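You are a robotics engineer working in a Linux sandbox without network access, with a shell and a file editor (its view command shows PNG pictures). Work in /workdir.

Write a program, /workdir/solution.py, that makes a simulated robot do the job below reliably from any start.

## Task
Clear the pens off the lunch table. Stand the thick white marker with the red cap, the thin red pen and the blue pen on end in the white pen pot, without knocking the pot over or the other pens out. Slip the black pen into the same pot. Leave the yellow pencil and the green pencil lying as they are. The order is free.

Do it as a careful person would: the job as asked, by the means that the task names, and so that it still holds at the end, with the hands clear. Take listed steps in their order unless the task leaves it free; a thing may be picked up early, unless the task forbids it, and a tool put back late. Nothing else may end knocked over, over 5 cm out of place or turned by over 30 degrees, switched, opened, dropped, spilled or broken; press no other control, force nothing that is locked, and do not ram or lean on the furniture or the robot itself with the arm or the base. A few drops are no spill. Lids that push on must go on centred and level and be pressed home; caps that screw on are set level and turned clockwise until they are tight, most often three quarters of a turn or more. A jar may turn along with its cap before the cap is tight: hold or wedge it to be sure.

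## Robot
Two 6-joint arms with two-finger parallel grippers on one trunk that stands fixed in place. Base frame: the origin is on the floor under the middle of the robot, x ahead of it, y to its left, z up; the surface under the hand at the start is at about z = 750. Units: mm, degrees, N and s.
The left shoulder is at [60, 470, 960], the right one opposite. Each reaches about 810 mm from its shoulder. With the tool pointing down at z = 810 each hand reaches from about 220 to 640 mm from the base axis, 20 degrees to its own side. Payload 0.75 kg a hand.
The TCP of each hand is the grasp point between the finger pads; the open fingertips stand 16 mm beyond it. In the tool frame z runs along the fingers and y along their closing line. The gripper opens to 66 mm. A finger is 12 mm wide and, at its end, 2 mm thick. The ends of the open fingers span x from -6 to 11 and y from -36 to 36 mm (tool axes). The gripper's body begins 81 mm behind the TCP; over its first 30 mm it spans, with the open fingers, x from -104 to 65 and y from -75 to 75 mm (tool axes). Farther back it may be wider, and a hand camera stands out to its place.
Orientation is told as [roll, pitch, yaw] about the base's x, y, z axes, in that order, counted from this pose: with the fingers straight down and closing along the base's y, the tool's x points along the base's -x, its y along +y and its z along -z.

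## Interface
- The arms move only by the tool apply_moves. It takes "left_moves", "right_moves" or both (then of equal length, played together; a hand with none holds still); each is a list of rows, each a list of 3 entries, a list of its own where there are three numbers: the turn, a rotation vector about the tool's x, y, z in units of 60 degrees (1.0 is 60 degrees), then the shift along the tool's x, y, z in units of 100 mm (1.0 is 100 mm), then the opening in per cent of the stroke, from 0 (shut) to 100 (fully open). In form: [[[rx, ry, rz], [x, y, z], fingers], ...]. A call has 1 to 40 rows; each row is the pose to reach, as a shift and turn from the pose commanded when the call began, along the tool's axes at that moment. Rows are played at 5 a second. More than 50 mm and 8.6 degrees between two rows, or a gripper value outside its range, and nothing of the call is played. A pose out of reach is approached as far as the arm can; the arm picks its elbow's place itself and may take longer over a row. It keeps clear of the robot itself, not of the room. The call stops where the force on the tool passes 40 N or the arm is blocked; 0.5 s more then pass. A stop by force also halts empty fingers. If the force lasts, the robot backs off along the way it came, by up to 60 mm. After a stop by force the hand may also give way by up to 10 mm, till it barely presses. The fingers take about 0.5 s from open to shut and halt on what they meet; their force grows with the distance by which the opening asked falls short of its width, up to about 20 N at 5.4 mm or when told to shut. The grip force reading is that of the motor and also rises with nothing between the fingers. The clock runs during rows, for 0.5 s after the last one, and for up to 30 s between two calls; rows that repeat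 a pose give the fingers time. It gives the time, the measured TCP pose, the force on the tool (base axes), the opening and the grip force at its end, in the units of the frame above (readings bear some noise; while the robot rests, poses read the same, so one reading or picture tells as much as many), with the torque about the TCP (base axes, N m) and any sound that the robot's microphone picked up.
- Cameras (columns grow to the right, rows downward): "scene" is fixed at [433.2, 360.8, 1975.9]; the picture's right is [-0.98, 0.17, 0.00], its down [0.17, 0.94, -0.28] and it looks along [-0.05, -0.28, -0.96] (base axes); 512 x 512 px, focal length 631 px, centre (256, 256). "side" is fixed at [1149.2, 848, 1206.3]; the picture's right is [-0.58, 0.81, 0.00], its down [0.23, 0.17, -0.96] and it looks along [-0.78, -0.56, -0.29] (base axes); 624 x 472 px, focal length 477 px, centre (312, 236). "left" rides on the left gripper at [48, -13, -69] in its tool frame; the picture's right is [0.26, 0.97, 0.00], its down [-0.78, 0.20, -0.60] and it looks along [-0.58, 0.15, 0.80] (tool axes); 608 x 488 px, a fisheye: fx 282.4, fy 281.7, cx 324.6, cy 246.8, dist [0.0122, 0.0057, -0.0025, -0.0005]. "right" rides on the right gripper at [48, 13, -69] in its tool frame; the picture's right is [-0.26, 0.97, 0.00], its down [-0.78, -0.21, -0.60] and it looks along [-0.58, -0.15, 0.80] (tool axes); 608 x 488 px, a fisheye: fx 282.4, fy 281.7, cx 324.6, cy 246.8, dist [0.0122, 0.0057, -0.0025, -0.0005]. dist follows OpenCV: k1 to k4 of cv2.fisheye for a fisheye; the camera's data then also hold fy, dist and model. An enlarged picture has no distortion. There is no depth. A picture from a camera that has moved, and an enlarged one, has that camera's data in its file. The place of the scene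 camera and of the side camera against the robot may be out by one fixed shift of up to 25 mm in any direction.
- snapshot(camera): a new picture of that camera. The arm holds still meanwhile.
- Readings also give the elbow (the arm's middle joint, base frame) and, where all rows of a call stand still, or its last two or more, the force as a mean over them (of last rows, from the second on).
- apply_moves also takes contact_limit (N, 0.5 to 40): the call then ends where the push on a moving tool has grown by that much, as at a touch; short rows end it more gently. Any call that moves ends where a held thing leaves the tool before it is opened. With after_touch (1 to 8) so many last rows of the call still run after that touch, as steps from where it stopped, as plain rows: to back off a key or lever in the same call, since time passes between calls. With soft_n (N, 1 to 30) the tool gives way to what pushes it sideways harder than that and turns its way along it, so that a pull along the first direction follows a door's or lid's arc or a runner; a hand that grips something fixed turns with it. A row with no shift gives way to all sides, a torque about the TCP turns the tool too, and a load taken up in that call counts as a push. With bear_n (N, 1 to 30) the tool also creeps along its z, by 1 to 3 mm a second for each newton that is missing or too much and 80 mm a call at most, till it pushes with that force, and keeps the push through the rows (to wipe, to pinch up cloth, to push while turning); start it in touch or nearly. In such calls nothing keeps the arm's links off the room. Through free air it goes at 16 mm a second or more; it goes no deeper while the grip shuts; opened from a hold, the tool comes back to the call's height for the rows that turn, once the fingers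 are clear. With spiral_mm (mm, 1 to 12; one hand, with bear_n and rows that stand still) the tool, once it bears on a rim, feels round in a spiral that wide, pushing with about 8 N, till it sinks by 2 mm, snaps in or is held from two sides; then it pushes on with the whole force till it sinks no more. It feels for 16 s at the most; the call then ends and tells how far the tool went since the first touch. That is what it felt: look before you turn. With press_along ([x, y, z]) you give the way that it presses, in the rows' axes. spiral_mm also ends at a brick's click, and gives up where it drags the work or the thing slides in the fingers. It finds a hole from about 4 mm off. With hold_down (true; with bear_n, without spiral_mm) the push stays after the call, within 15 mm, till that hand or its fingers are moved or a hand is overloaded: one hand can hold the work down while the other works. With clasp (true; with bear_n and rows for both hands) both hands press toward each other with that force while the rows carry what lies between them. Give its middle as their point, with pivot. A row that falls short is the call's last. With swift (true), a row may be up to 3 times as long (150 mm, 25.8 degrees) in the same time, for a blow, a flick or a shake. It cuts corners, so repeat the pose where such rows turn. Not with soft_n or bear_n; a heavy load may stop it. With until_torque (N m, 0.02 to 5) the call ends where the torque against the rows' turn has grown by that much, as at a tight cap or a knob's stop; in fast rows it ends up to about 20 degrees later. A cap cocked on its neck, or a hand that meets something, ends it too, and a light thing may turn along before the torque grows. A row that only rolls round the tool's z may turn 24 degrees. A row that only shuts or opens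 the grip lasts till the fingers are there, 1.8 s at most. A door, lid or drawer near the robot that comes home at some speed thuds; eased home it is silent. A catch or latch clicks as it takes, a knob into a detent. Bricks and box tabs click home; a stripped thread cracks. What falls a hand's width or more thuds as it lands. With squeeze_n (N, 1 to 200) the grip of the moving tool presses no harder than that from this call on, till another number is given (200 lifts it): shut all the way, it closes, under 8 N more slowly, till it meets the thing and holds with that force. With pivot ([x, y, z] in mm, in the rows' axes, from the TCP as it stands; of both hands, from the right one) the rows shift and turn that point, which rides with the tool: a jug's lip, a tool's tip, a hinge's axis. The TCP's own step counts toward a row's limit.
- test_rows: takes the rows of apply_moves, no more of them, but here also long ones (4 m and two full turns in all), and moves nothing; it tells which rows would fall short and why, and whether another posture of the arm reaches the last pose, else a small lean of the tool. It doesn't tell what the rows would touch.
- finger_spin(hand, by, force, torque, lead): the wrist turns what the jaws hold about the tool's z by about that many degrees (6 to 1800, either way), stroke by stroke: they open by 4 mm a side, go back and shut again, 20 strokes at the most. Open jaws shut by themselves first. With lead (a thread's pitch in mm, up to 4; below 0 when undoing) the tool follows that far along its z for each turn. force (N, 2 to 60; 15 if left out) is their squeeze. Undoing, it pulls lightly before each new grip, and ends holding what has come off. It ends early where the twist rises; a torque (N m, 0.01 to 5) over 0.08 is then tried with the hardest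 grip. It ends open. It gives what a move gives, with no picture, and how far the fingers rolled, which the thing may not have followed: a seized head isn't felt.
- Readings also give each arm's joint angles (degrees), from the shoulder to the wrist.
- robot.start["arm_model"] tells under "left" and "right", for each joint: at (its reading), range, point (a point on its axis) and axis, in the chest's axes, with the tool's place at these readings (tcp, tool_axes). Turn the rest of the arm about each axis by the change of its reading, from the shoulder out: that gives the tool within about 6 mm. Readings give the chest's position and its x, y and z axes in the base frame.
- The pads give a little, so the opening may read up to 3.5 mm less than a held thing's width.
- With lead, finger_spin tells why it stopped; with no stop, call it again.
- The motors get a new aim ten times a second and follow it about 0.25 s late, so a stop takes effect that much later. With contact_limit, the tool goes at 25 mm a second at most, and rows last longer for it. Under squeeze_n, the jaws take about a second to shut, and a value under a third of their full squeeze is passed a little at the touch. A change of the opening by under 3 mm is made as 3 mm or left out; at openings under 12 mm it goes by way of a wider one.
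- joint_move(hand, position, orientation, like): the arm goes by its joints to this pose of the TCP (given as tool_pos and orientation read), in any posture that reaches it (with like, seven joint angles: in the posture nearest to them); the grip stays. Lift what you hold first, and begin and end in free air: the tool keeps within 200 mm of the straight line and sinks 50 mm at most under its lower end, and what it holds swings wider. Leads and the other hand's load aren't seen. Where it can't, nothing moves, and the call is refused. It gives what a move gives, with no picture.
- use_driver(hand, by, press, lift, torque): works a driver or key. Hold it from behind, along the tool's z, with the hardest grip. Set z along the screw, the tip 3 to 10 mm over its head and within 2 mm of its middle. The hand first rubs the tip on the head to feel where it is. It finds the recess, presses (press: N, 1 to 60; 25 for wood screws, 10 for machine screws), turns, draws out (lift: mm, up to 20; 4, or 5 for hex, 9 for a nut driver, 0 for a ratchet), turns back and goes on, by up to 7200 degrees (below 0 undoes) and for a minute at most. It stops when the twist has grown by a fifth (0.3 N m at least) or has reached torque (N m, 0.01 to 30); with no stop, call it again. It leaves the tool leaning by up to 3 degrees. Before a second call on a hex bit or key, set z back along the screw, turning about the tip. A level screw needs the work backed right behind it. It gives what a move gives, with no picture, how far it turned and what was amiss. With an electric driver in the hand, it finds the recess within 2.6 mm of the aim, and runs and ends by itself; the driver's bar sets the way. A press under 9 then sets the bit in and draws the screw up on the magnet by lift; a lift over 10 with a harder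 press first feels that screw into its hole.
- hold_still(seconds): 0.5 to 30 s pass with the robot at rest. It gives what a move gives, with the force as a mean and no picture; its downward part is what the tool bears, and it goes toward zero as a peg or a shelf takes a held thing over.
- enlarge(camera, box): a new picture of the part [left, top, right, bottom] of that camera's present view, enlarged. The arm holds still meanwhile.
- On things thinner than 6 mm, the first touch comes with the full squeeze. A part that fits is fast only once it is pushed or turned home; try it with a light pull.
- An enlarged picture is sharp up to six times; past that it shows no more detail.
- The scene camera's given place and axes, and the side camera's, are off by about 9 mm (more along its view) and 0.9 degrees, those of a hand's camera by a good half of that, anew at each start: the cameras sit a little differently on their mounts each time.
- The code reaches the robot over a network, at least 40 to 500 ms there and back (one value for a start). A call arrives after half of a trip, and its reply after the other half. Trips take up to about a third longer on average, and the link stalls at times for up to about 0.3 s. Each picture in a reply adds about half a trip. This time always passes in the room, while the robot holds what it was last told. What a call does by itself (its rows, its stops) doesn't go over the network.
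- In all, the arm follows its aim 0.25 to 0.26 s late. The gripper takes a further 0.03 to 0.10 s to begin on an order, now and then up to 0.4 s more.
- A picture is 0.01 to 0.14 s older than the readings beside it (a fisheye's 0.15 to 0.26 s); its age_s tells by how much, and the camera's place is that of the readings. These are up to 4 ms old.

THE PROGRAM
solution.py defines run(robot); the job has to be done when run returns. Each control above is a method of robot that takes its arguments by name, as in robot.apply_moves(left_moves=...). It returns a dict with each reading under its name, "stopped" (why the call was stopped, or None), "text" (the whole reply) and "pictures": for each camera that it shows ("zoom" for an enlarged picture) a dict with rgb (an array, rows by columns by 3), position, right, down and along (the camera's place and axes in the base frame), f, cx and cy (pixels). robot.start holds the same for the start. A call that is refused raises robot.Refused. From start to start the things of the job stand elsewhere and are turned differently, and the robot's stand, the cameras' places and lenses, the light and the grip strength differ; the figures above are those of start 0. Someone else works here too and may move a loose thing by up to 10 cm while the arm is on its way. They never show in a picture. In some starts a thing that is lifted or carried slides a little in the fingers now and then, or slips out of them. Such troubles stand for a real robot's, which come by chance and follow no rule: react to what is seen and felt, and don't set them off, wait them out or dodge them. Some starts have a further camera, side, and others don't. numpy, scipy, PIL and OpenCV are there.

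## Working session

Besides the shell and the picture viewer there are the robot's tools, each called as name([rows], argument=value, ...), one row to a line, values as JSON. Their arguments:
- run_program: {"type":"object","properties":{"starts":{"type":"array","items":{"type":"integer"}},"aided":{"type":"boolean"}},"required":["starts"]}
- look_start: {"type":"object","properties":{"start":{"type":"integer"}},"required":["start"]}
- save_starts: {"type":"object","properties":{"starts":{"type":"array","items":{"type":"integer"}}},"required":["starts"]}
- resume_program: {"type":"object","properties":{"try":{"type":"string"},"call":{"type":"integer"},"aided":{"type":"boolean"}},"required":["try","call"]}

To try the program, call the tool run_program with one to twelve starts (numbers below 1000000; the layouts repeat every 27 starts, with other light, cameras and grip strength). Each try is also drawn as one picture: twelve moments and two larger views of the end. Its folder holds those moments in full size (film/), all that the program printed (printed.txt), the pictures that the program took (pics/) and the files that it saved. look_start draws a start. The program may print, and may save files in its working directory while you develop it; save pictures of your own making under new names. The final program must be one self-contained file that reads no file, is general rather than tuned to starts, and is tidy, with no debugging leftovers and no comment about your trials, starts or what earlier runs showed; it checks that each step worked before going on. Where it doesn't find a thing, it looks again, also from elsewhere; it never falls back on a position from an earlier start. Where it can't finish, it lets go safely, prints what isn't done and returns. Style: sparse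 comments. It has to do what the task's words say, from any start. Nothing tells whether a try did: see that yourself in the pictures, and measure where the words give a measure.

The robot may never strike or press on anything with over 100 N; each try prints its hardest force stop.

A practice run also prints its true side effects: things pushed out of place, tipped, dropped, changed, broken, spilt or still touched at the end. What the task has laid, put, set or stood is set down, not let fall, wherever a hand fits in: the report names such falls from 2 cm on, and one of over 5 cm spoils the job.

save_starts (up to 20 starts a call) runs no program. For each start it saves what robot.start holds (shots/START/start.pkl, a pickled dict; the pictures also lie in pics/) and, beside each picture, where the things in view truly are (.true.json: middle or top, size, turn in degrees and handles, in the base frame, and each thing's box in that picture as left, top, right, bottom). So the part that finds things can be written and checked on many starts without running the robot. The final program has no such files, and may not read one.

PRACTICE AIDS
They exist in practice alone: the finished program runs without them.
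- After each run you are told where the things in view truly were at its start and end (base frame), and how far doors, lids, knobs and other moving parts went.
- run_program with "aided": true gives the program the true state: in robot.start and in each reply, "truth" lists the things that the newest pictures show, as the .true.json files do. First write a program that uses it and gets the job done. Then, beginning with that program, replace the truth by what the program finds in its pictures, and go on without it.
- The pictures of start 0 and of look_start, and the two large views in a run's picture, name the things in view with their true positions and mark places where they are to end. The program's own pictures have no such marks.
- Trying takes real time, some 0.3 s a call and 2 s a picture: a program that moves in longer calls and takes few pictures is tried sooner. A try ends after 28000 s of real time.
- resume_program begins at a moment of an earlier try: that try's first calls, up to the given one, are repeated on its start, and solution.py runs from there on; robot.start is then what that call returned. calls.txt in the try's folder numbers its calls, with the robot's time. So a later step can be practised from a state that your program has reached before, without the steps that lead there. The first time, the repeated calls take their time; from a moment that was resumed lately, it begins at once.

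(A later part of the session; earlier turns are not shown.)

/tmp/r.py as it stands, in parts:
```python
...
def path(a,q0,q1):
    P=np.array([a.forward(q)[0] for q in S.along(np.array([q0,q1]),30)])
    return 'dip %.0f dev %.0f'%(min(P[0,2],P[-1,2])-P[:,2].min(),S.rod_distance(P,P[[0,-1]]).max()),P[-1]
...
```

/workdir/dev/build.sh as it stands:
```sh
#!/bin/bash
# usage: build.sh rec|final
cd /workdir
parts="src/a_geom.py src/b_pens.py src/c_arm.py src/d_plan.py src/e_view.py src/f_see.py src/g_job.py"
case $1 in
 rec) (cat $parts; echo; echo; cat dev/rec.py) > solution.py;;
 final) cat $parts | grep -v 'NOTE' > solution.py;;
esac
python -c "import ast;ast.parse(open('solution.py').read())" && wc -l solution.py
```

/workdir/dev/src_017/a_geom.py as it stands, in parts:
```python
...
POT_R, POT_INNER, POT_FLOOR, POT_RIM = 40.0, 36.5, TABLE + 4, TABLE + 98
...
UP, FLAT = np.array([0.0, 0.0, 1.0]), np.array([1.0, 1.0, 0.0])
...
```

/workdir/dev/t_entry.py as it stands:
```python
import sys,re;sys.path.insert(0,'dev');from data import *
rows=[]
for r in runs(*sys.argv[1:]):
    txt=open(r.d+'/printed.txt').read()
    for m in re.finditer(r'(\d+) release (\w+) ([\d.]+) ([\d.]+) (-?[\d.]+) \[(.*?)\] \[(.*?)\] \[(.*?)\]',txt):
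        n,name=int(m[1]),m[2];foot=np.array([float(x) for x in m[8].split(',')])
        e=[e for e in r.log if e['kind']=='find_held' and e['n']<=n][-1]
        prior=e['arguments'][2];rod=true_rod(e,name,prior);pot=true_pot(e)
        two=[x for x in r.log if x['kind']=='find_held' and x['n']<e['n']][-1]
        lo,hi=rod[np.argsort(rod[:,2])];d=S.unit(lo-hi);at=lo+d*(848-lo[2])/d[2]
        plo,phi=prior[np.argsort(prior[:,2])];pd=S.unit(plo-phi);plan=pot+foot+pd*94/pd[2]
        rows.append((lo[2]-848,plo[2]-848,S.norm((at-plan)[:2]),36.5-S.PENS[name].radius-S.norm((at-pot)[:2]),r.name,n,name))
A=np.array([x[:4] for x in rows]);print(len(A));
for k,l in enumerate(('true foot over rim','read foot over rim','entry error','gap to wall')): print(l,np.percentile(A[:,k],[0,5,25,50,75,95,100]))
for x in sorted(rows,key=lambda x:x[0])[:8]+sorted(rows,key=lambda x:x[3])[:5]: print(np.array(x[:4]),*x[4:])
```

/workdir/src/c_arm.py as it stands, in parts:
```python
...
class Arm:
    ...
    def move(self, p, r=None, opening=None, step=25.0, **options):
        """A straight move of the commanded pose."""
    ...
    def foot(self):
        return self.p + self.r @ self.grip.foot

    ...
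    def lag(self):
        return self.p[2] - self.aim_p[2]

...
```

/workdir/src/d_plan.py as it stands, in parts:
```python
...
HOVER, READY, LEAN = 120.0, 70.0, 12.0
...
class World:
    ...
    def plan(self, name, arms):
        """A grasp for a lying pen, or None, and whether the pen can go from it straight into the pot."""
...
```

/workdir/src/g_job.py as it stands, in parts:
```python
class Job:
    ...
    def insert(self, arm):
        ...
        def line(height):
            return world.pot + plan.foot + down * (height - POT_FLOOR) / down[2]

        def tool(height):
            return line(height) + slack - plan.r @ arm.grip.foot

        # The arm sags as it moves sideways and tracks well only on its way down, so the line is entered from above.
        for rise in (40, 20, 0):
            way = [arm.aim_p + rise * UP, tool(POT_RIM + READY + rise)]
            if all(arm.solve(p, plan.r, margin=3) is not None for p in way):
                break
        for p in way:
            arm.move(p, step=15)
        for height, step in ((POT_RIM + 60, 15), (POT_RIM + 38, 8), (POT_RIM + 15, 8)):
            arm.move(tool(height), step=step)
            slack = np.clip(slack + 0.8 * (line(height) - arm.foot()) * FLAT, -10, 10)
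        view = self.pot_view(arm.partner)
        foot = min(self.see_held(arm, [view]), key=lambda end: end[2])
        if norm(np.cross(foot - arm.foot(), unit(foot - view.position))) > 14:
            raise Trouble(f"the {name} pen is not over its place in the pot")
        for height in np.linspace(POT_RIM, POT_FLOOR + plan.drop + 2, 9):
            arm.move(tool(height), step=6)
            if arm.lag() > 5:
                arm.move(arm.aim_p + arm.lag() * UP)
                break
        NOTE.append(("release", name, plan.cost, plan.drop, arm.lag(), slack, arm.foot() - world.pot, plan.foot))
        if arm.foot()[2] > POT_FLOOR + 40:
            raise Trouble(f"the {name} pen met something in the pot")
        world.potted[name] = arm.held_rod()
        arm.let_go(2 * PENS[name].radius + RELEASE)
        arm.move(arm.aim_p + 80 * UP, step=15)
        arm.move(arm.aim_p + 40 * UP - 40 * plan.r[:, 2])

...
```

```bash
cd /workdir; cat src/f_see.py
```

```text
def pen_template(pen):
    """For each colour, rows of place along the pen, offset across it and weight, which is negative off the pen."""
    rows = defaultdict(list)
    for start, end, colour in pen.bands:
        places = np.linspace(start + 1.5, end - 1.5, int((end - start) / 9) + 2)
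        weight = (end - start + 12) / len(places) * (0.3 if colour == "white" else 1)
        for s in places:
            rows[colour] += [(s, t * pen.radius, weight / 3) for t in (-0.65, 0, 0.65)]
            rows[colour] += [(s, t * (pen.radius + 2.5), -0.4 * weight) for t in (-1, 1)]
        for s in (start - 2, end + 2, start - 9, end + 9):
            if not any(a <= s <= b and c == colour for a, b, c in pen.bands):
                rows[colour] += [(s, t * pen.radius, -weight / 5) for t in (-0.6, 0.6)]
    rows = {colour: np.array(r) for colour, r in rows.items()}
    total = sum(np.maximum(r[:, 2], 0).sum() for r in rows.values())
    return {colour: r / [1, 1, total] for colour, r in rows.items()}


TEMPLATES = {name: pen_template(pen) for name, pen in PENS.items()}


def pen_score(view, name, rods):
    """From 0 to 1, how well each rod fits the look of a pen, as far as it lies in the view."""
    axis = unit(rods[:, 1] - rods[:, 0])[:, None]
    across = unit(np.cross(axis, rods.mean(axis=1, keepdims=True) - view.position))
    facing = np.cross(axis, across)
    score = seen = 0
    for colour, rows in TEMPLATES[name].items():
        bulge = np.sqrt(np.maximum(PENS[name].radius ** 2 - rows[:, 1:2] ** 2, 0))
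        pixels = view.project(rods[:, :1] + rows[:, :1] * axis + rows[:, 1:2] * across + bulge * facing)
        score = score + sample(view.maps[colour], pixels) @ rows[:, 2]
        seen = seen + sample(view.maps["seen"], pixels) @ np.maximum(rows[:, 2], 0)
    return score / np.maximum(seen, 0.5)


def pot_score(view, rods):
    """How well each rod, as the pot's axis from base to rim, fits its white floor and its two bright rings."""
    axis = unit(rods[:, 1] - rods[:, 0])[:, None]
    sight = unit(rods.mean(axis=1, keepdims=True) - view.position)
    across = unit(np.cross(axis, sight + [1e-3, 0, 0]))
    circle = heading(np.arange(0, 360, 10.0))
    radial = circle[:, :1] * across + circle[:, 1:2] * np.cross(axis, across)
    outward = unit(np.cross(np.cross(radial, axis), sight))
    outward *= np.sign(np.sum(outward * radial, axis=-1, keepdims=True))
    rim, lip = rods[:, 1:] - 2 * axis + 38.8 * radial, rods[:, :1] + 7 * axis + 39.4 * radial

    def ridge(colour, ring, width):
        inner, middle, outer = (view.at(colour, ring + k * width * outward) for k in (-1, 0, 1))
        return middle - np.maximum(inner, outer)

    shine = 0.45 * ramp(ridge("shine", rim, 3.5), 0, 0.08) + 0.3 * ramp(ridge("shine", lip, 3), 0, 0.08)
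    floor = view.at("white", lip - 10 * radial) - view.at("white", lip + 7 * outward)
    return np.mean(shine + 0.35 * np.maximum(ridge("white", rim, 4.5), 0) + 0.25 * floor, axis=1)


def with_length(rods, length):
    half = unit(rods[..., 1, :] - rods[..., 0, :]) * length / 2
    middle = rods.mean(axis=-2)
    return np.stack([middle - half, middle + half], axis=-2)


def best_rod(score, rods, freedom=(1, 1, 1), rounds=14):
    """The rod with the highest score, bred from the best of the given ones, and that score."""
    random, length = np.random.default_rng(0), norm(rods[0, 1] - rods[0, 0])
    scores = np.concatenate([score(rods[k:k + 4000]) for k in range(0, len(rods), 4000)])
    for noise in np.geomspace(3, 0.3, rounds):
        best = np.argsort(-scores)[:24]
        a, b, c = rods[best][random.integers(len(best), size=(3, 240))]
        moves = noise * (random.normal(size=(240, 2, 3)) + random.normal(size=(240, 1, 3))) * freedom
        young = with_length(a + 0.5 * (b - c) * (np.arange(240) % 2)[:, None, None] + moves, length)
        rods, scores = np.concatenate([rods[best], young]), np.concatenate([scores[best], score(young)])
    return rods[scores.argmax()], scores.max()


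def scatter(rod, shift, swing, count):
    """Copies of a rod, shifted and swung at random by about so many millimetres along each axis."""
    random = np.random.default_rng(0)
    size = random.uniform(0.2, 1, (count, 1, 1))
    moves = random.normal(size=(count, 1, 3)) * shift + random.normal(size=(count, 1, 3)) * swing * [[-1], [1]]
    return with_length(rod + size * moves, norm(rod[1] - rod[0]))


def doubt(distance, usual):
    """What it costs a fit to lie so far from where it was expected."""
    return 0.03 * np.log1p((distance / usual) ** 2)


def slant(rods, rod):
    return np.degrees(norm(unit(rods[:, 1] - rods[:, 0]) - unit(rod[1] - rod[0])))


def plan_view(views):
    """The views merged into one from straight above, at a pixel a millimetre.

    Its map "top" is the table top, and "room" the distance to anything but bare table.
    """
    y, x = np.mgrid[AREA[0][1]:AREA[1][1], AREA[0][0]:AREA[1][0]]
    points = np.stack([x, y, np.full(x.shape, TABLE + 5)], axis=-1)
    maps, total = defaultdict(float), 1e-6
    for view in views:
        pixels = view.project(points)
        weight = np.maximum(np.minimum(pixels, np.subtract(view.maps["seen"].shape[::-1], 1) - pixels).min(axis=-1), 0)
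        for colour, image in view.maps.items():
            maps[colour] += weight * sample(image, pixels)
        total += weight
    maps = {colour: (image / total).astype(np.float32) for colour, image in maps.items()}
    bare = (cv2.blur(maps["table"], (3, 3)) > 0.5).astype(np.uint8)
    maps["room"] = cv2.distanceTransform(np.pad(bare, 1), cv2.DIST_L2, 5)[1:-1, 1:-1].copy()
    maps["top"] = np.zeros(bare.shape, np.float32)
    outlines = cv2.findContours(bare, cv2.RETR_EXTERNAL, cv2.CHAIN_APPROX_SIMPLE)[0]
    if outlines:
        cv2.fillConvexPoly(maps["top"], cv2.convexHull(max(outlines, key=cv2.contourArea)), 1)
    return View(maps, np.array([0, 0, TABLE + 5 + 1e6]), np.diag([1.0, 1.0, -1.0]), 1e6, -np.array(AREA[0]))


def spots(image, least, spacing):
    """Places on the table, from a plan view's map, where it passes a value."""
    rows, columns = np.nonzero(image[::spacing, ::spacing] > least)
    return np.c_[spacing * columns + AREA[0][0], spacing * rows + AREA[0][1], np.full(len(rows), TABLE)]


def thin_parts(image):
    return cv2.morphologyEx(image, cv2.MORPH_TOPHAT, cv2.getStructuringElement(cv2.MORPH_ELLIPSE, (27, 27)))


def search_pen(plan, name, pot):
    pen = PENS[name]
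    start, end, colour = pen.bands[-1]
    places = spots(cv2.blur(thin_parts(plan.maps[colour]), (5, 5)) * plan.maps["top"], 0.6, 5) + pen.radius * UP
    if not len(places):
        return None
    ends = np.array([0, pen.length]) - (start + end) / 2
    ways = ends[:, None] * heading(np.arange(0, 360, 6.0))[:, None]
    rods = (places[::len(places) // 700 + 1, None, None] + ways).reshape(-1, 2, 3)

    def score(rods):
        in_pot = norm(along(rods, 9) - pot).min(axis=1) < POT_R
        return pen_score(plan, name, rods) * plan.at("top", rods.mean(axis=1)) - in_pot

    rod, value = best_rod(score, rods, (1, 1, 0))
    turned = with_length(rod[::-1] + np.arange(-14, 15)[:, None, None] * unit(rod[1] - rod[0]), pen.length)
    rod, value = max((rod, value), best_rod(score, turned, (1, 1, 0)), key=lambda fit: fit[1])
    NOTE.append(value)
    return rod if value > 0.58 else None


def search_pot(plan, views):
    places = spots(cv2.blur(plan.maps["white"], (41, 41)), 0.12, 4)
    if not len(places):
        return None
    rods = places[:, None] + np.outer([0, POT_RIM - TABLE], UP)

    def score(rods):
        return np.max([pot_score(view, rods) for view in views], axis=0) - doubt(slant(rods, np.outer([0, 1], UP)), 1.5)

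    rod, value = best_rod(score, rods, (1, 1, 0))
    NOTE.append(value)
    return np.array([*rod[0, :2], TABLE]) if value > 0.33 else None


def search_pens(plan, names, pot):
    found = {name: search_pen(plan, name, pot) for name in names}
    return {name: rod for name, rod in found.items() if rod is not None}


def align_with_pot(view, pot):
    """Moves a view's camera so that it sees the pot upright in its place; False if it does not show the pot."""
    expected = pot + np.outer([0, POT_RIM - TABLE], UP)
    sight = unit(pot - view.position)

    def score(rods):
        offset = rods[:, 0] - pot
        cost = doubt(offset @ sight, 15) + doubt(norm(offset), 40) + doubt(slant(rods, expected), 4)
        return pot_score(view, rods) - cost

    rod, _ = best_rod(score, scatter(expected, np.array([38, 38, 8]), 2, 12000))
    rod, value = best_rod(score, np.concatenate([rod[None], scatter(rod, 6, 5, 6000)]), rounds=20)
    NOTE.append(value)
    if value < 0.35:
        return False
    turn = Rotation.from_rotvec(np.cross(unit(rod[1] - rod[0]), UP)).as_matrix()
    view.position, view.axes = pot + turn @ (view.position - rod[0]), view.axes @ turn.T
    return True


def camera_error(view, p, r):
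    """How far off a hand camera's place is, in tool axes, judged by the open fingertips, and how well they show."""
    outlines = p + FINGER_OUTLINE * [[[1, 1, 1]], [[1, -1, 1]]] @ r.T
    edges = np.stack([outlines[:, :-1], outlines[:, 1:]], axis=2)
    points = along(edges, 9)[:, :, 1:-1]
    outward = unit(np.cross(edges[:, :, 1:] - edges[:, :, :1], points - view.position))
    outward *= np.sign(np.sum(outward * (points - outlines.mean(axis=1)[:, None, None]), axis=-1, keepdims=True))
    tips = outlines[:, 1]

    def score(rods):
        seen = points + (rods - tips).mean(axis=1)[:, None, None, None]
        steps = [view.at("shine", seen + k * outward) - view.at("shine", seen - k * outward) for k in (0.4, 1.5)]
        return ramp(np.array(steps), 0, 2).mean(axis=(0, 3, 4)).prod(axis=1) ** 0.5

    found, value = best_rod(score, scatter(tips, 11, 0, 12000), rounds=20)
    NOTE.append(value)
    return (found - tips).mean(axis=0) @ r, value


def find_lying(view, name, rod, reach, spot):
    """A lying pen near where it is expected. The hand may be askew, so only the spot under it has a known height."""
    def score(rods):
        slope = rods[:, 1, 2] - rods[:, 0, 2]
        height = rods[:, 0, 2] + slope * spot / PENS[name].length - PENS[name].radius - TABLE
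        cost = doubt(height, 3) + doubt(slope, 10) + doubt(norm((rods - rod).mean(axis=1)), reach)
        return pen_score(view, name, rods) - cost

    found, value = best_rod(score, scatter(rod, np.array([reach, reach, 6]) * 0.6, np.array([6, 6, 3]), 12000))
    NOTE.append(value)
    return found if value > 0.4 else None


def find_held(views, name, rod):
    """A pen in the hand, near where it is expected, that shows in every view."""
    def fits(rods):
        scores = np.array([pen_score(view, name, rods) for view in views])
        if name == "blue":  # Lit from above, its upright barrel can look black.
            scores += 0.6 * np.array([pen_score(view, "black", rods) for view in views])
        return scores

    def score(rods):
        return fits(rods).mean(axis=0) - doubt(norm((rods - rod).mean(axis=1)), 12) - doubt(slant(rods, rod), 5)

    found, _ = best_rod(score, scatter(rod, 24, 12, 24000), rounds=20)
    NOTE.extend(fits(found[None])[:, 0])
    return found if fits(found[None]).min() > 0.15 else None


def red_knob(view, points):
    """How well a round red end, as thick as the marker, shows at each point."""
    rings = np.array([5, 14])[:, None, None] * heading(np.arange(0, 360, 45.0)) @ view.axes
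    inner, outer = view.at("red", points[:, None, None] + rings).mean(axis=-1).T
    return inner - outer


def standing_pen(views, name, pot):
    """The best fit of a pen that stands in the pot, either way up, and its score."""
    pen, random = PENS[name], np.random.default_rng(0)
    free = POT_INNER - pen.radius + 3
    foot, entry = pot + free * random.uniform(0, 1, (2, 10000, 1)) ** 0.3 * heading(random.uniform(0, 360, (2, 10000)))
    foot, entry = foot + (POT_FLOOR - TABLE) * UP, entry + (POT_RIM - TABLE) * UP
    rods = np.stack([foot + pen.length * unit(entry - foot), foot], axis=1)

    def score(rods):
        low, high = np.take_along_axis(rods, np.argsort(rods[:, :, 2:], axis=1), axis=1).transpose(1, 0, 2)
        entry = low + (high - low) * (POT_RIM - low[:, 2:]) / np.maximum(high[:, 2:] - low[:, 2:], 1)
        outside = np.maximum(norm((low - pot)[:, :2]) - free - 4, 0) + np.maximum(norm((entry - pot)[:, :2]) - free, 0)
        fits = [(pen_score(view, name, rods) - 0.1) * norm(np.cross(unit(high - low), unit(low - view.position))) ** 0.7
                for view in views]
        if name == "marker":
            fits = np.add(fits, [0.2 * red_knob(view, 0.97 * high + 0.03 * low) for view in views])
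        return np.mean(fits, axis=0) - doubt(low[:, 2] - POT_FLOOR + 1, 4) - outside / 30

    return best_rod(score, np.concatenate([rods, rods[:, ::-1]]))


def without_pen(view, name, rod):
    """A copy of a view with a pen blanked out, so that it counts neither for nor against another one."""
    pen, maps = PENS[name], {colour: image.copy() for colour, image in view.maps.items()}
    width = int(2 * (pen.radius + 1) * view.f / norm(rod.mean(axis=0) - view.position))
    for start, end, colour in pen.bands:
        a, b = view.project(rod[0] + np.outer([start, end], unit(rod[1] - rod[0]))).round().astype(int).tolist()
        for image in (maps[colour], maps["dark"], maps["seen"]):
            cv2.line(image, a, b, 0, width)
    return View(maps, view.position, view.axes, view.f, view.centre)


def find_potted(views, names, pot):
    """The pens that stand in the pot. Black comes last, because the other pens have dark parts too."""
    found = {}
    for name in sorted(names, key=lambda name: (name == "black", -standing_pen(views, name, pot)[1])):
        rod, value = standing_pen(views, name, pot)
        NOTE.append(value)
        if value > 0.04:
            found[name] = rod
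            views = [without_pen(view, name, rod) for view in views]
    return found
```

```bash
cd /workdir; grep -h release runs/020_*/printed.txt | head -50; cat dev/rec.py; cat dev/sub.py; python dev/t_entry.py '019_*' '020_*'
```

```text
63 release marker 0.7 0.0 -2.9 [0, 1, 0] [3, 15, 3] [6, 14, 4] true low 0
201 release red 5.8 0.0 -2.9 [2, 0, 0] [15, 18, 3] [15, 19, 4] true low -2
279 release blue 14.6 25.0 -3.2 [1, -2, 0] [16, -1, 28] [19, -5, 4] true low 19
414 release black 20.7 20.0 -3.3 [2, -2, 0] [15, -16, 23] [16, -21, 4] true low 15
69 release red 1.1 0.0 -3.9 [5, -3, 0] [-1, 8, 2] [-4, 18, 4] true low -2
147 release black 4.8 0.0 -1.8 [-1, -1, 0] [-12, -16, 4] [-11, -16, 4] true low -1
224 release marker 18.6 0.0 -1.9 [4, -1, 0] [14, 19, 4] [12, 24, 4] true low -1
327 release blue 16.3 0.0 -1.1 [0, -2, 0] [-22, -10, 5] [-20, -11, 4] true low -1
61 release black 0.2 0.0 -1.0 [4, 0, 0] [-1, -14, 5] [-3, -18, 4] true low -1
143 release marker 10.8 0.0 -0.1 [4, -3, 0] [15, 8, 6] [11, 14, 4] true low -1
228 release red 7.0 0.0 -4.8 [0, 0, 0] [-20, -1, 1] [-20, -5, 4] true low -1
307 release blue 16.8 15.0 -5.9 [-2, 2, 0] [-5, 15, 15] [-8, 13, 4] true low 9
106 release marker 2.9 0.0 0.5 [3, 0, 0] [5, 14, 6] [2, 17, 4] true low -1
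291 release red 6.8 0.0 -1.8 [4, 0, 0] [-8, 17, 4] [-11, 21, 4] true low -2
369 release blue 13.5 0.0 1.0 [-1, 2, 0] [-8, 15, 7] [-10, 14, 4] true low -1
450 release black 18.3 0.0 1.2 [0, 2, 0] [-18, 7, 7] [-22, 3, 4] true low -2
62 release red 0.3 0.0 -2.2 [0, 1, 0] [-3, 17, 4] [-2, 17, 4] true low -1
142 release marker 10.8 0.0 -0.8 [1, 1, 0] [13, 15, 5] [13, 17, 4] true low -1
219 release blue 11.6 0.0 0.6 [0, 4, 0] [-22, 6, 6] [-27, 1, 4] true low -1
322 release black 11.2 0.0 -1.5 [-1, 2, 0] [-19, -10, 4] [-21, -13, 4] true low -1
63 release marker 0.7 0.0 -1.1 [0, 1, 0] [-7, 13, 5] [-7, 13, 4] true low 1
148 release red 1.7 0.0 -1.9 [0, 0, 0] [-20, 5, 4] [-21, 4, 4] true low 3
282 release blue 9.1 0.0 -0.0 [0, -1, 0] [-26, -6, 6] [-27, -5, 4] true low 3
363 release black 11.4 0.0 -1.0 [0, -1, 0] [-13, -16, 5] [-14, -15, 4] true low 5
66 release marker 1.9 0.0 -2.5 [3, -1, 0] [2, 13, 3] [0, 17, 4] true low -1
216 release red 4.6 0.0 0.6 [0, 2, 0] [-18, 5, 6] [-22, 4, 4] true low -1
296 release blue 8.5 0.0 -0.2 [-1, 1, 0] [-20, -6, 11] [-25, -7, 4] true low -1
377 release black 11.5 0.0 3.1 [-1, 0, 0] [-16, -8, 9] [-18, -11, 4] true low -1
128 release marker 0.1 0.0 -6.2 [-1, 1, 0] [-5, 11, 0] [-3, 10, 4] true low -1
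207 release red 15.1 0.0 2.7 [0, -2, 0] [1, -25, 9] [1, -29, 4] true low -1
285 release blue 5.8 0.0 2.8 [1, -2, 0] [-14, -11, 9] [-14, -14, 4] true low -1
461 release black 6.0 0.0 -0.0 [0, -2, 0] [18, -9, 6] [18, -8, 4] true low -1
112 release marker 5.8 0.0 -4.8 [5, -2, 0] [-5, 9, 1] [-6, 18, 4] true low -2
189 release red 5.6 0.0 -7.3 [5, -2, 0] [0, 19, -2] [-2, 26, 4] true low -1
267 release blue 16.0 5.0 -1.4 [-1, 2, 0] [-26, 5, 9] [-28, 1, 4] true low -1
400 release black 10.4 0.0 1.6 [-2, 0, 0] [-19, -2, 8] [-22, -4, 4] true low -1
60 release marker 1.8 5.0 -1.5 [1, 1, 0] [2, 7, 9] [2, 9, 4] true low -1
180 release red 8.7 20.0 -1.7 [-1, 0, 0] [-16, -2, 24] [-22, -2, 4] true low -1
350 release blue 1.6 0.0 -0.7 [1, -2, 0] [-16, -6, 5] [-21, -5, 4] true low -1
486 release black 5.7 0.0 -0.1 [0, 0, 0] [-6, -15, 11] [-11, -17, 4] true low -1
# ---- development only: recorder ----
import pickle
LOG, TRUTH, COUNT, CALL = [], {}, [0], [0]
_run = run


def note_truth(reply):
    things = reply.get("truth") or []
    pens = [t for t in things if t["name"] == "pen"]
    for t in things:
        if t["name"] in ("marker pen", "pen pot"):
            TRUTH[{"marker pen": "marker", "pen pot": "pot"}[t["name"]]] = t
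    if "red" not in TRUTH:
        if len(pens) == 3:
            TRUTH.update(zip(("red", "black", "blue"), sorted(pens, key=lambda t: -t["centre"][1])))
        return
    from itertools import permutations
    best = min(permutations(("red", "black", "blue"), len(pens)),
               key=lambda names: sum(min(norm(np.subtract(TRUTH[n]["centre"], t["centre"])), 1e4) ** .5 for n, t in zip(names, pens)))
    TRUTH.update(zip(best, pens))


def true_rod(name, prior=None):
    t, pen = TRUTH[name], PENS[name]
    span = t["foot_top_z"][1] - t["foot_top_z"][0]
    angles = np.radians(np.arange(0, 86))
    fat = 2 * pen.radius if name == "marker" else 5
    e = angles[np.abs(pen.length * np.sin(angles) + fat * np.cos(angles) - span).argmin()] if span > 2 * pen.radius + 3 else 0
    sign = -1 if name == "marker" else 1
    rods = [np.array(t["centre"]) + np.outer([.5, -.5], sign * heading(t["yaw"]) * np.cos(e) + s * np.sin(e) * UP) * pen.length for s in (1, -1)]
    if prior is None:
        return rods[0]
    return min(rods, key=lambda r: norm(r - prior).sum())


class Spy:
    def __init__(self, robot):
        self.robot, self.start, self.Refused = robot, robot.start, robot.Refused
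        note_truth(robot.start)

    def __getattr__(self, method):
        def call(**arguments):
            try:
                reply = getattr(self.robot, method)(**arguments)
            except self.robot.Refused as refusal:
                now = [e["reply"] for e in LOG if "left_joint angles" in e.get("reply", {})][-1]
                if "like" in arguments:
                    _print(CALL[0], "REFUSED", np.round(now[arguments["hand"] + "_joint angles"]), np.round(arguments["like"]), np.round(arguments["position"]), refusal)
                raise
            CALL[0] += 1
            note_truth(reply)
            entry = dict(kind="call", n=CALL[0], method=method, truth=dict(TRUTH), arguments=arguments,
                         reply={k: v for k, v in reply.items() if k not in ("pictures", "truth")})
            if reply.get("pictures"):
                COUNT[0] += 1
                entry["picture"] = COUNT[0]
                for p in reply["pictures"].values():
                    p["ordinal"] = COUNT[0]
            LOG.append(entry)
            return reply
        return call


_views_of = views_of


def views_of(pictures):
    views = _views_of(pictures)
    for view, picture in zip(views, pictures):
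        view.ordinal = picture.get("ordinal")
    return views


def _plain(x):
    if isinstance(x, View):
        return dict(view=getattr(x, "ordinal", None), position=x.position.copy(), axes=x.axes.copy())
    if isinstance(x, (list, tuple)):
        return [_plain(y) for y in x]
    return None if callable(x) else x


def _recorded(name):
    function = globals()[name]

    def call(*arguments):
        before = _plain(arguments)
        NOTE.values = []
        result = function(*arguments)
        LOG.append(dict(kind=name, n=CALL[0], arguments=before, result=_plain(result), truth=dict(TRUTH), scores=NOTE.values))
        return result
    globals()[name] = call


class Notes:
    values = []

    def append(self, x):
        if not isinstance(x, tuple):
            return self.values.append(round(float(x), 2))
        true = ""
        if x[0] == "release" and x[1] in TRUTH:
            true = f"true low {TRUTH[x[1]]['foot_top_z'][0] - POT_FLOOR:.0f}"
        _print(CALL[0], *[np.round(v).astype(int).tolist() if isinstance(v, np.ndarray) else round(v, 1) if isinstance(v, float) else v for v in x], true)

    def extend(self, xs):
        for x in xs:
            self.append(x)


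NOTE, _print = Notes(), print


def print(*words):
    _print(CALL[0], *[str(w)[:110] for w in words])


def run(robot):
    for name in ("search_pot", "search_pens", "align_with_pot", "find_lying", "find_held", "find_potted", "camera_error"):
        _recorded(name)
    try:
        _run(Spy(robot))
    finally:
        pickle.dump(LOG, open("log.pkl", "wb"))
        _print("calls", CALL[0], "pictures", COUNT[0], "t", [e["reply"]["t"] for e in LOG if "t" in e.get("reply", {})][-1:])
def sub(f,*pairs):
    s=open(f).read()
    for a,b in pairs:
        assert s.count(a)==1,(f,a,s.count(a))
        s=s.replace(a,b)
    open(f,'w').write(s)
def between(f,a,b,new):
    s=open(f).read();i=s.index(a);j=s.index(b,i+1) if b else len(s)
    open(f,'w').write(s[:i]+new+s[j:])
72
true foot over rim [-20.2 -18.9  -3.2   5.8   8.4  13.8  15.3]
read foot over rim [-19.8 -18.4  -0.3   7.9   9.5  13.4  13.9]
entry error [ 0.7  2.5  4.5  6.4 10.  13.2 25.3]
gap to wall [-2.   5.5 12.3 16.5 22.8 26.4 28.1]
[-20.2 -19.2  14.7  -2. ] 020_start2051 112 marker
[-19.9 -19.8   7.9  14.6] 019_start2030 71 red
[-19.8 -18.3   6.6   4.2] 020_start2032 143 marker
[-18.9 -19.2  13.2   8.8] 020_start2051 189 red
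[-18.9 -18.4  12.3   8.5] 020_start2031 69 red
[-17.8 -16.2  12.    6.5] 019_start2028 101 marker
[-16.4 -15.7   9.9  16.6] 019_start2042 250 red
[-15.9 -13.5  10.5  14.5] 020_start2038 219 blue
[-20.2 -19.2  14.7  -2. ] 020_start2051 112 marker
[ 6.3  8.5 13.1 -0.4] 020_start2032 307 blue
[4.3 8.3 9.9 0.3] 019_start2027 456 black
[-19.8 -18.3   6.6   4.2] 020_start2032 143 marker
[-17.8 -16.2  12.    6.5] 019_start2028 101 marker
```

```bash
cd /workdir; cat dev/calls.py | head -30; python dev/calls.py runs/020_start2051 94 114 marker pot; python dev/calls.py runs/020_start2031 52 71 red pot
```

```text
import sys,pickle,numpy as np
L=pickle.load(open(sys.argv[1]+'/log.pkl','rb'));a,b=int(sys.argv[2]),int(sys.argv[3]);who=sys.argv[4:] 
for e in L:
    if not a<=e['n']<=b: continue
    if e['kind']!='call': print('   ',e['kind'],np.round(e['result']).tolist() if isinstance(e['result'],np.ndarray) else (e['result'] if e['kind']!='read_table' else ''));continue
    r=e['reply'];A=e['arguments']
    h=A.get('hand') or ('left' if 'left_moves' in A else 'right' if 'right_moves' in A else None)
    T=' '.join(f"{n}{[int(x) for x in e['truth'][n]['centre']]}{[int(x) for x in e['truth'][n]['foot_top_z']]}y{e['truth'][n]['yaw']:.0f}" for n in who)
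    if h: print(e['n'],r['t'],e['method'][:5],h[0],r[h+'_tool_pos'],'F',np.round(r[h+'_force']).astype(int).tolist(),'w',r[h+'_gripper_width'],'gf',r[h+'_gripper_force'],(r['stopped'] or '')[:60],T)
    elif e['method']=='enlarge': print(e['n'],'pic',A['camera'],T)
94 125.1 joint r [433.4, -107.6, 1068.4] F [4, 3, 7] w 66.0 gf 0.0  marker[504, 30, 969][901, 1037]y104 pot[504, 47, 799][750, 848]y-132
96 pic right marker[504, 30, 968][900, 1036]y104 pot[504, 47, 799][750, 848]y-132
    align_with_pot True
    find_held [[509.0, 2.0, 1032.0], [500.0, 43.0, 904.0]]
97 129.5 apply l [505.6, 21.8, 1029.6] F [-5, 6, 0] w 15.8 gf 16.1  marker[504, 30, 968][900, 1036]y104 pot[504, 47, 799][750, 848]y-132
98 131.0 apply l [512.6, -17.4, 1033.3] F [-25, 20, -8] w 15.8 gf 16.5  marker[512, -7, 971][903, 1039]y104 pot[504, 47, 799][750, 848]y-132
99 132.0 apply l [512.1, -17.3, 1016.2] F [14, -11, 6] w 15.8 gf 16.4  marker[511, -7, 954][886, 1022]y105 pot[504, 47, 799][750, 848]y-132
100 133.5 apply l [511.5, -10.5, 974.8] F [27, -20, 1] w 15.8 gf 16.4  marker[509, 0, 914][846, 981]y108 pot[504, 47, 799][750, 848]y-132
101 135.0 apply l [511.6, -4.1, 953.7] F [26, -19, -2] w 15.8 gf 16.9  marker[508, 6, 893][825, 960]y108 pot[504, 47, 799][750, 848]y-132
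103 pic right marker[508, 6, 893][825, 960]y108 pot[504, 47, 799][750, 848]y-132
    align_with_pot True
    find_held [[513.0, -15.0, 959.0], [500.0, 27.0, 831.0]]
104 139.4 apply l [511.6, 0.7, 939.8] F [23, -17, -2] w 15.8 gf 15.8  marker[508, 10, 879][812, 947]y108 pot[504, 47, 799][750, 848]y-132
105 140.8 apply l [509.8, 4.2, 927.8] F [22, -16, -2] w 15.8 gf 16.7  marker[506, 13, 868][800, 936]y108 pot[504, 47, 799][750, 848]y-132
106 142.3 apply l [509.1, 8.8, 918.4] F [23, -16, -2] w 15.8 gf 16.3  marker[505, 17, 859][791, 926]y108 pot[504, 47, 799][750, 848]y-132
107 143.7 apply l [506.8, 13.6, 905.5] F [18, -15, -5] w 15.8 gf 16.1  marker[503, 21, 846][779, 914]y109 pot[504, 47, 799][750, 848]y-132
108 145.2 apply l [505.9, 17.1, 897.2] F [20, -14, -3] w 15.8 gf 16.5  marker[502, 24, 838][770, 906]y108 pot[504, 47, 799][750, 848]y-132
109 146.7 apply l [505.4, 21.1, 888.7] F [16, -13, -2] w 15.8 gf 16.8  marker[502, 27, 830][762, 898]y108 pot[504, 47, 799][750, 848]y-132
110 148.1 apply l [505.1, 25.1, 882.8] F [15, -9, -1] w 15.8 gf 16.5  marker[502, 30, 824][756, 892]y107 pot[504, 47, 799][750, 848]y-132
111 149.6 apply l [504.6, 27.0, 877.9] F [17, -11, 1] w 15.8 gf 16.3  marker[501, 32, 820][752, 888]y107 pot[504, 47, 799][750, 848]y-132
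112 151.1 apply l [504.0, 26.7, 877.1] F [16, -12, 4] w 15.8 gf 16.2  marker[501, 31, 820][752, 888]y106 pot[504, 47, 799][750, 848]y-132
113 152.3 apply l [503.5, 31.9, 870.8] F [2, -1, 2] w 29.7 gf 0.1  marker[502, 29, 819][752, 887]y107 pot[504, 47, 799][750, 848]y-132
114 154.4 apply l [504.1, 32.9, 923.0] F [-2, 0, -8] w 29.7 gf 0.2  marker[502, 29, 819][752, 887]y107 pot[504, 47, 799][750, 848]y-132
53 pic right red[513, 46, 977][906, 1047]y-66 pot[507, 61, 799][750, 848]y28
    align_with_pot True
    find_held [[517.0, 23.0, 1044.0], [507.0, 62.0, 907.0]]
54 60.3 apply l [510.2, 45.9, 1048.9] F [-16, 12, -8] w 7.6 gf 21.0  red[512, 47, 993][923, 1063]y-66 pot[507, 61, 799][750, 848]y28
55 61.5 apply l [519.5, 10.0, 1052.6] F [-22, 19, -9] w 7.6 gf 20.3  red[522, 10, 997][926, 1067]y-66 pot[507, 61, 799][750, 848]y28
56 62.8 apply l [518.2, 15.4, 997.6] F [24, -21, 3] w 7.6 gf 20.5  red[519, 18, 942][872, 1011]y-63 pot[507, 61, 799][750, 848]y28
57 64.0 apply l [519.5, 17.6, 980.1] F [20, -17, 3] w 7.6 gf 20.5  red[520, 20, 924][855, 994]y-64 pot[507, 61, 799][750, 848]y28
58 65.5 apply l [514.5, 24.2, 953.3] F [21, -17, 0] w 7.6 gf 20.6  red[515, 27, 898][828, 967]y-63 pot[507, 61, 799][750, 848]y28
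60 pic right red[515, 27, 898][828, 967]y-63 pot[507, 61, 799][750, 848]y28
    align_with_pot True
    find_held [[521.0, 14.0, 961.0], [506.0, 55.0, 826.0]]
61 68.9 apply l [515.7, 28.8, 943.3] F [19, -16, 0] w 7.6 gf 20.5  red[516, 31, 888][818, 957]y-63 pot[507, 61, 799][750, 848]y28
62 69.9 apply l [515.2, 31.0, 933.5] F [17, -15, 0] w 7.6 gf 20.3  red[516, 33, 878][808, 947]y-64 pot[507, 61, 799][750, 848]y28
63 71.0 apply l [513.8, 34.2, 923.4] F [18, -13, -1] w 7.6 gf 20.8  red[515, 36, 868][798, 937]y-63 pot[507, 61, 799][750, 848]y28
64 72.0 apply l [511.6, 37.7, 911.9] F [16, -14, -1] w 7.6 gf 20.4  red[512, 40, 856][787, 926]y-63 pot[507, 61, 799][750, 848]y28
65 73.1 apply l [511.0, 42.0, 901.7] F [14, -12, -2] w 7.6 gf 20.4  red[512, 44, 846][776, 916]y-64 pot[507, 61, 799][750, 848]y28
66 74.1 apply l [508.9, 45.2, 892.3] F [14, -11, -1] w 7.6 gf 20.3  red[510, 47, 837][767, 907]y-64 pot[507, 61, 799][750, 848]y28
67 75.2 apply l [508.1, 48.8, 884.5] F [12, -9, 0] w 7.6 gf 20.4  red[509, 50, 829][759, 899]y-64 pot[507, 61, 799][750, 848]y28
68 76.2 apply l [507.5, 51.4, 878.8] F [9, -6, 2] w 7.6 gf 20.1  red[509, 53, 823][753, 893]y-65 pot[507, 61, 799][750, 848]y28
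69 77.3 apply l [508.3, 50.4, 877.1] F [15, -12, 6] w 7.8 gf 20.3  red[510, 52, 822][752, 892]y-65 pot[507, 61, 799][750, 848]y29
70 79.4 apply l [508.1, 49.4, 877.8] F [6, -4, 1] w 21.9 gf 0.1  red[509, 55, 812][751, 874]y-61 pot[507, 61, 799][750, 848]y28
71 81.2 apply l [507.0, 55.8, 925.5] F [0, 0, -8] w 21.9 gf 0.1  red[509, 55, 812][751, 874]y-61 pot[507, 61, 799][750, 848]y28
```

```bash
cd /workdir; cp -r src dev/src_022; python - <<'E'
import sys;sys.path.insert(0,'dev');from sub import *
sub('src/g_job.py',
("""        for height, step in ((POT_RIM + 60, 15), (POT_RIM + 38, 8), (POT_RIM + 15, 8)):
            arm.move(tool(height), step=step)
            slack = np.clip(slack + 0.8 * (line(height) - arm.foot()) * FLAT, -10, 10)
""","""        for entry in POT_RIM + np.linspace(READY + rise - 20, 15, 5):
            arm.move(tool(entry), step=8)
            slack = np.clip(slack + 0.8 * (line(arm.foot()[2]) - arm.foot()), -14, 14)
            if arm.foot()[2] < POT_RIM + 20:
                break
"""),
("""        for height in np.linspace(POT_RIM, POT_FLOOR + plan.drop + 2, 9):
            arm.move(tool(height), step=6)
            if arm.lag() > 5:
                arm.move(arm.aim_p + arm.lag() * UP)
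                break
""","""        bottom = POT_FLOOR + plan.drop + 2
        for height in np.linspace(entry, bottom, 11)[1:]:
            arm.move(tool(height), step=6)
            if arm.lag() > 5:
                arm.move(arm.aim_p + arm.lag() * UP)
                break
            if arm.foot()[2] < bottom:
                break
"""))
E
dev/build.sh rec
```

```text
1314 solution.py
```

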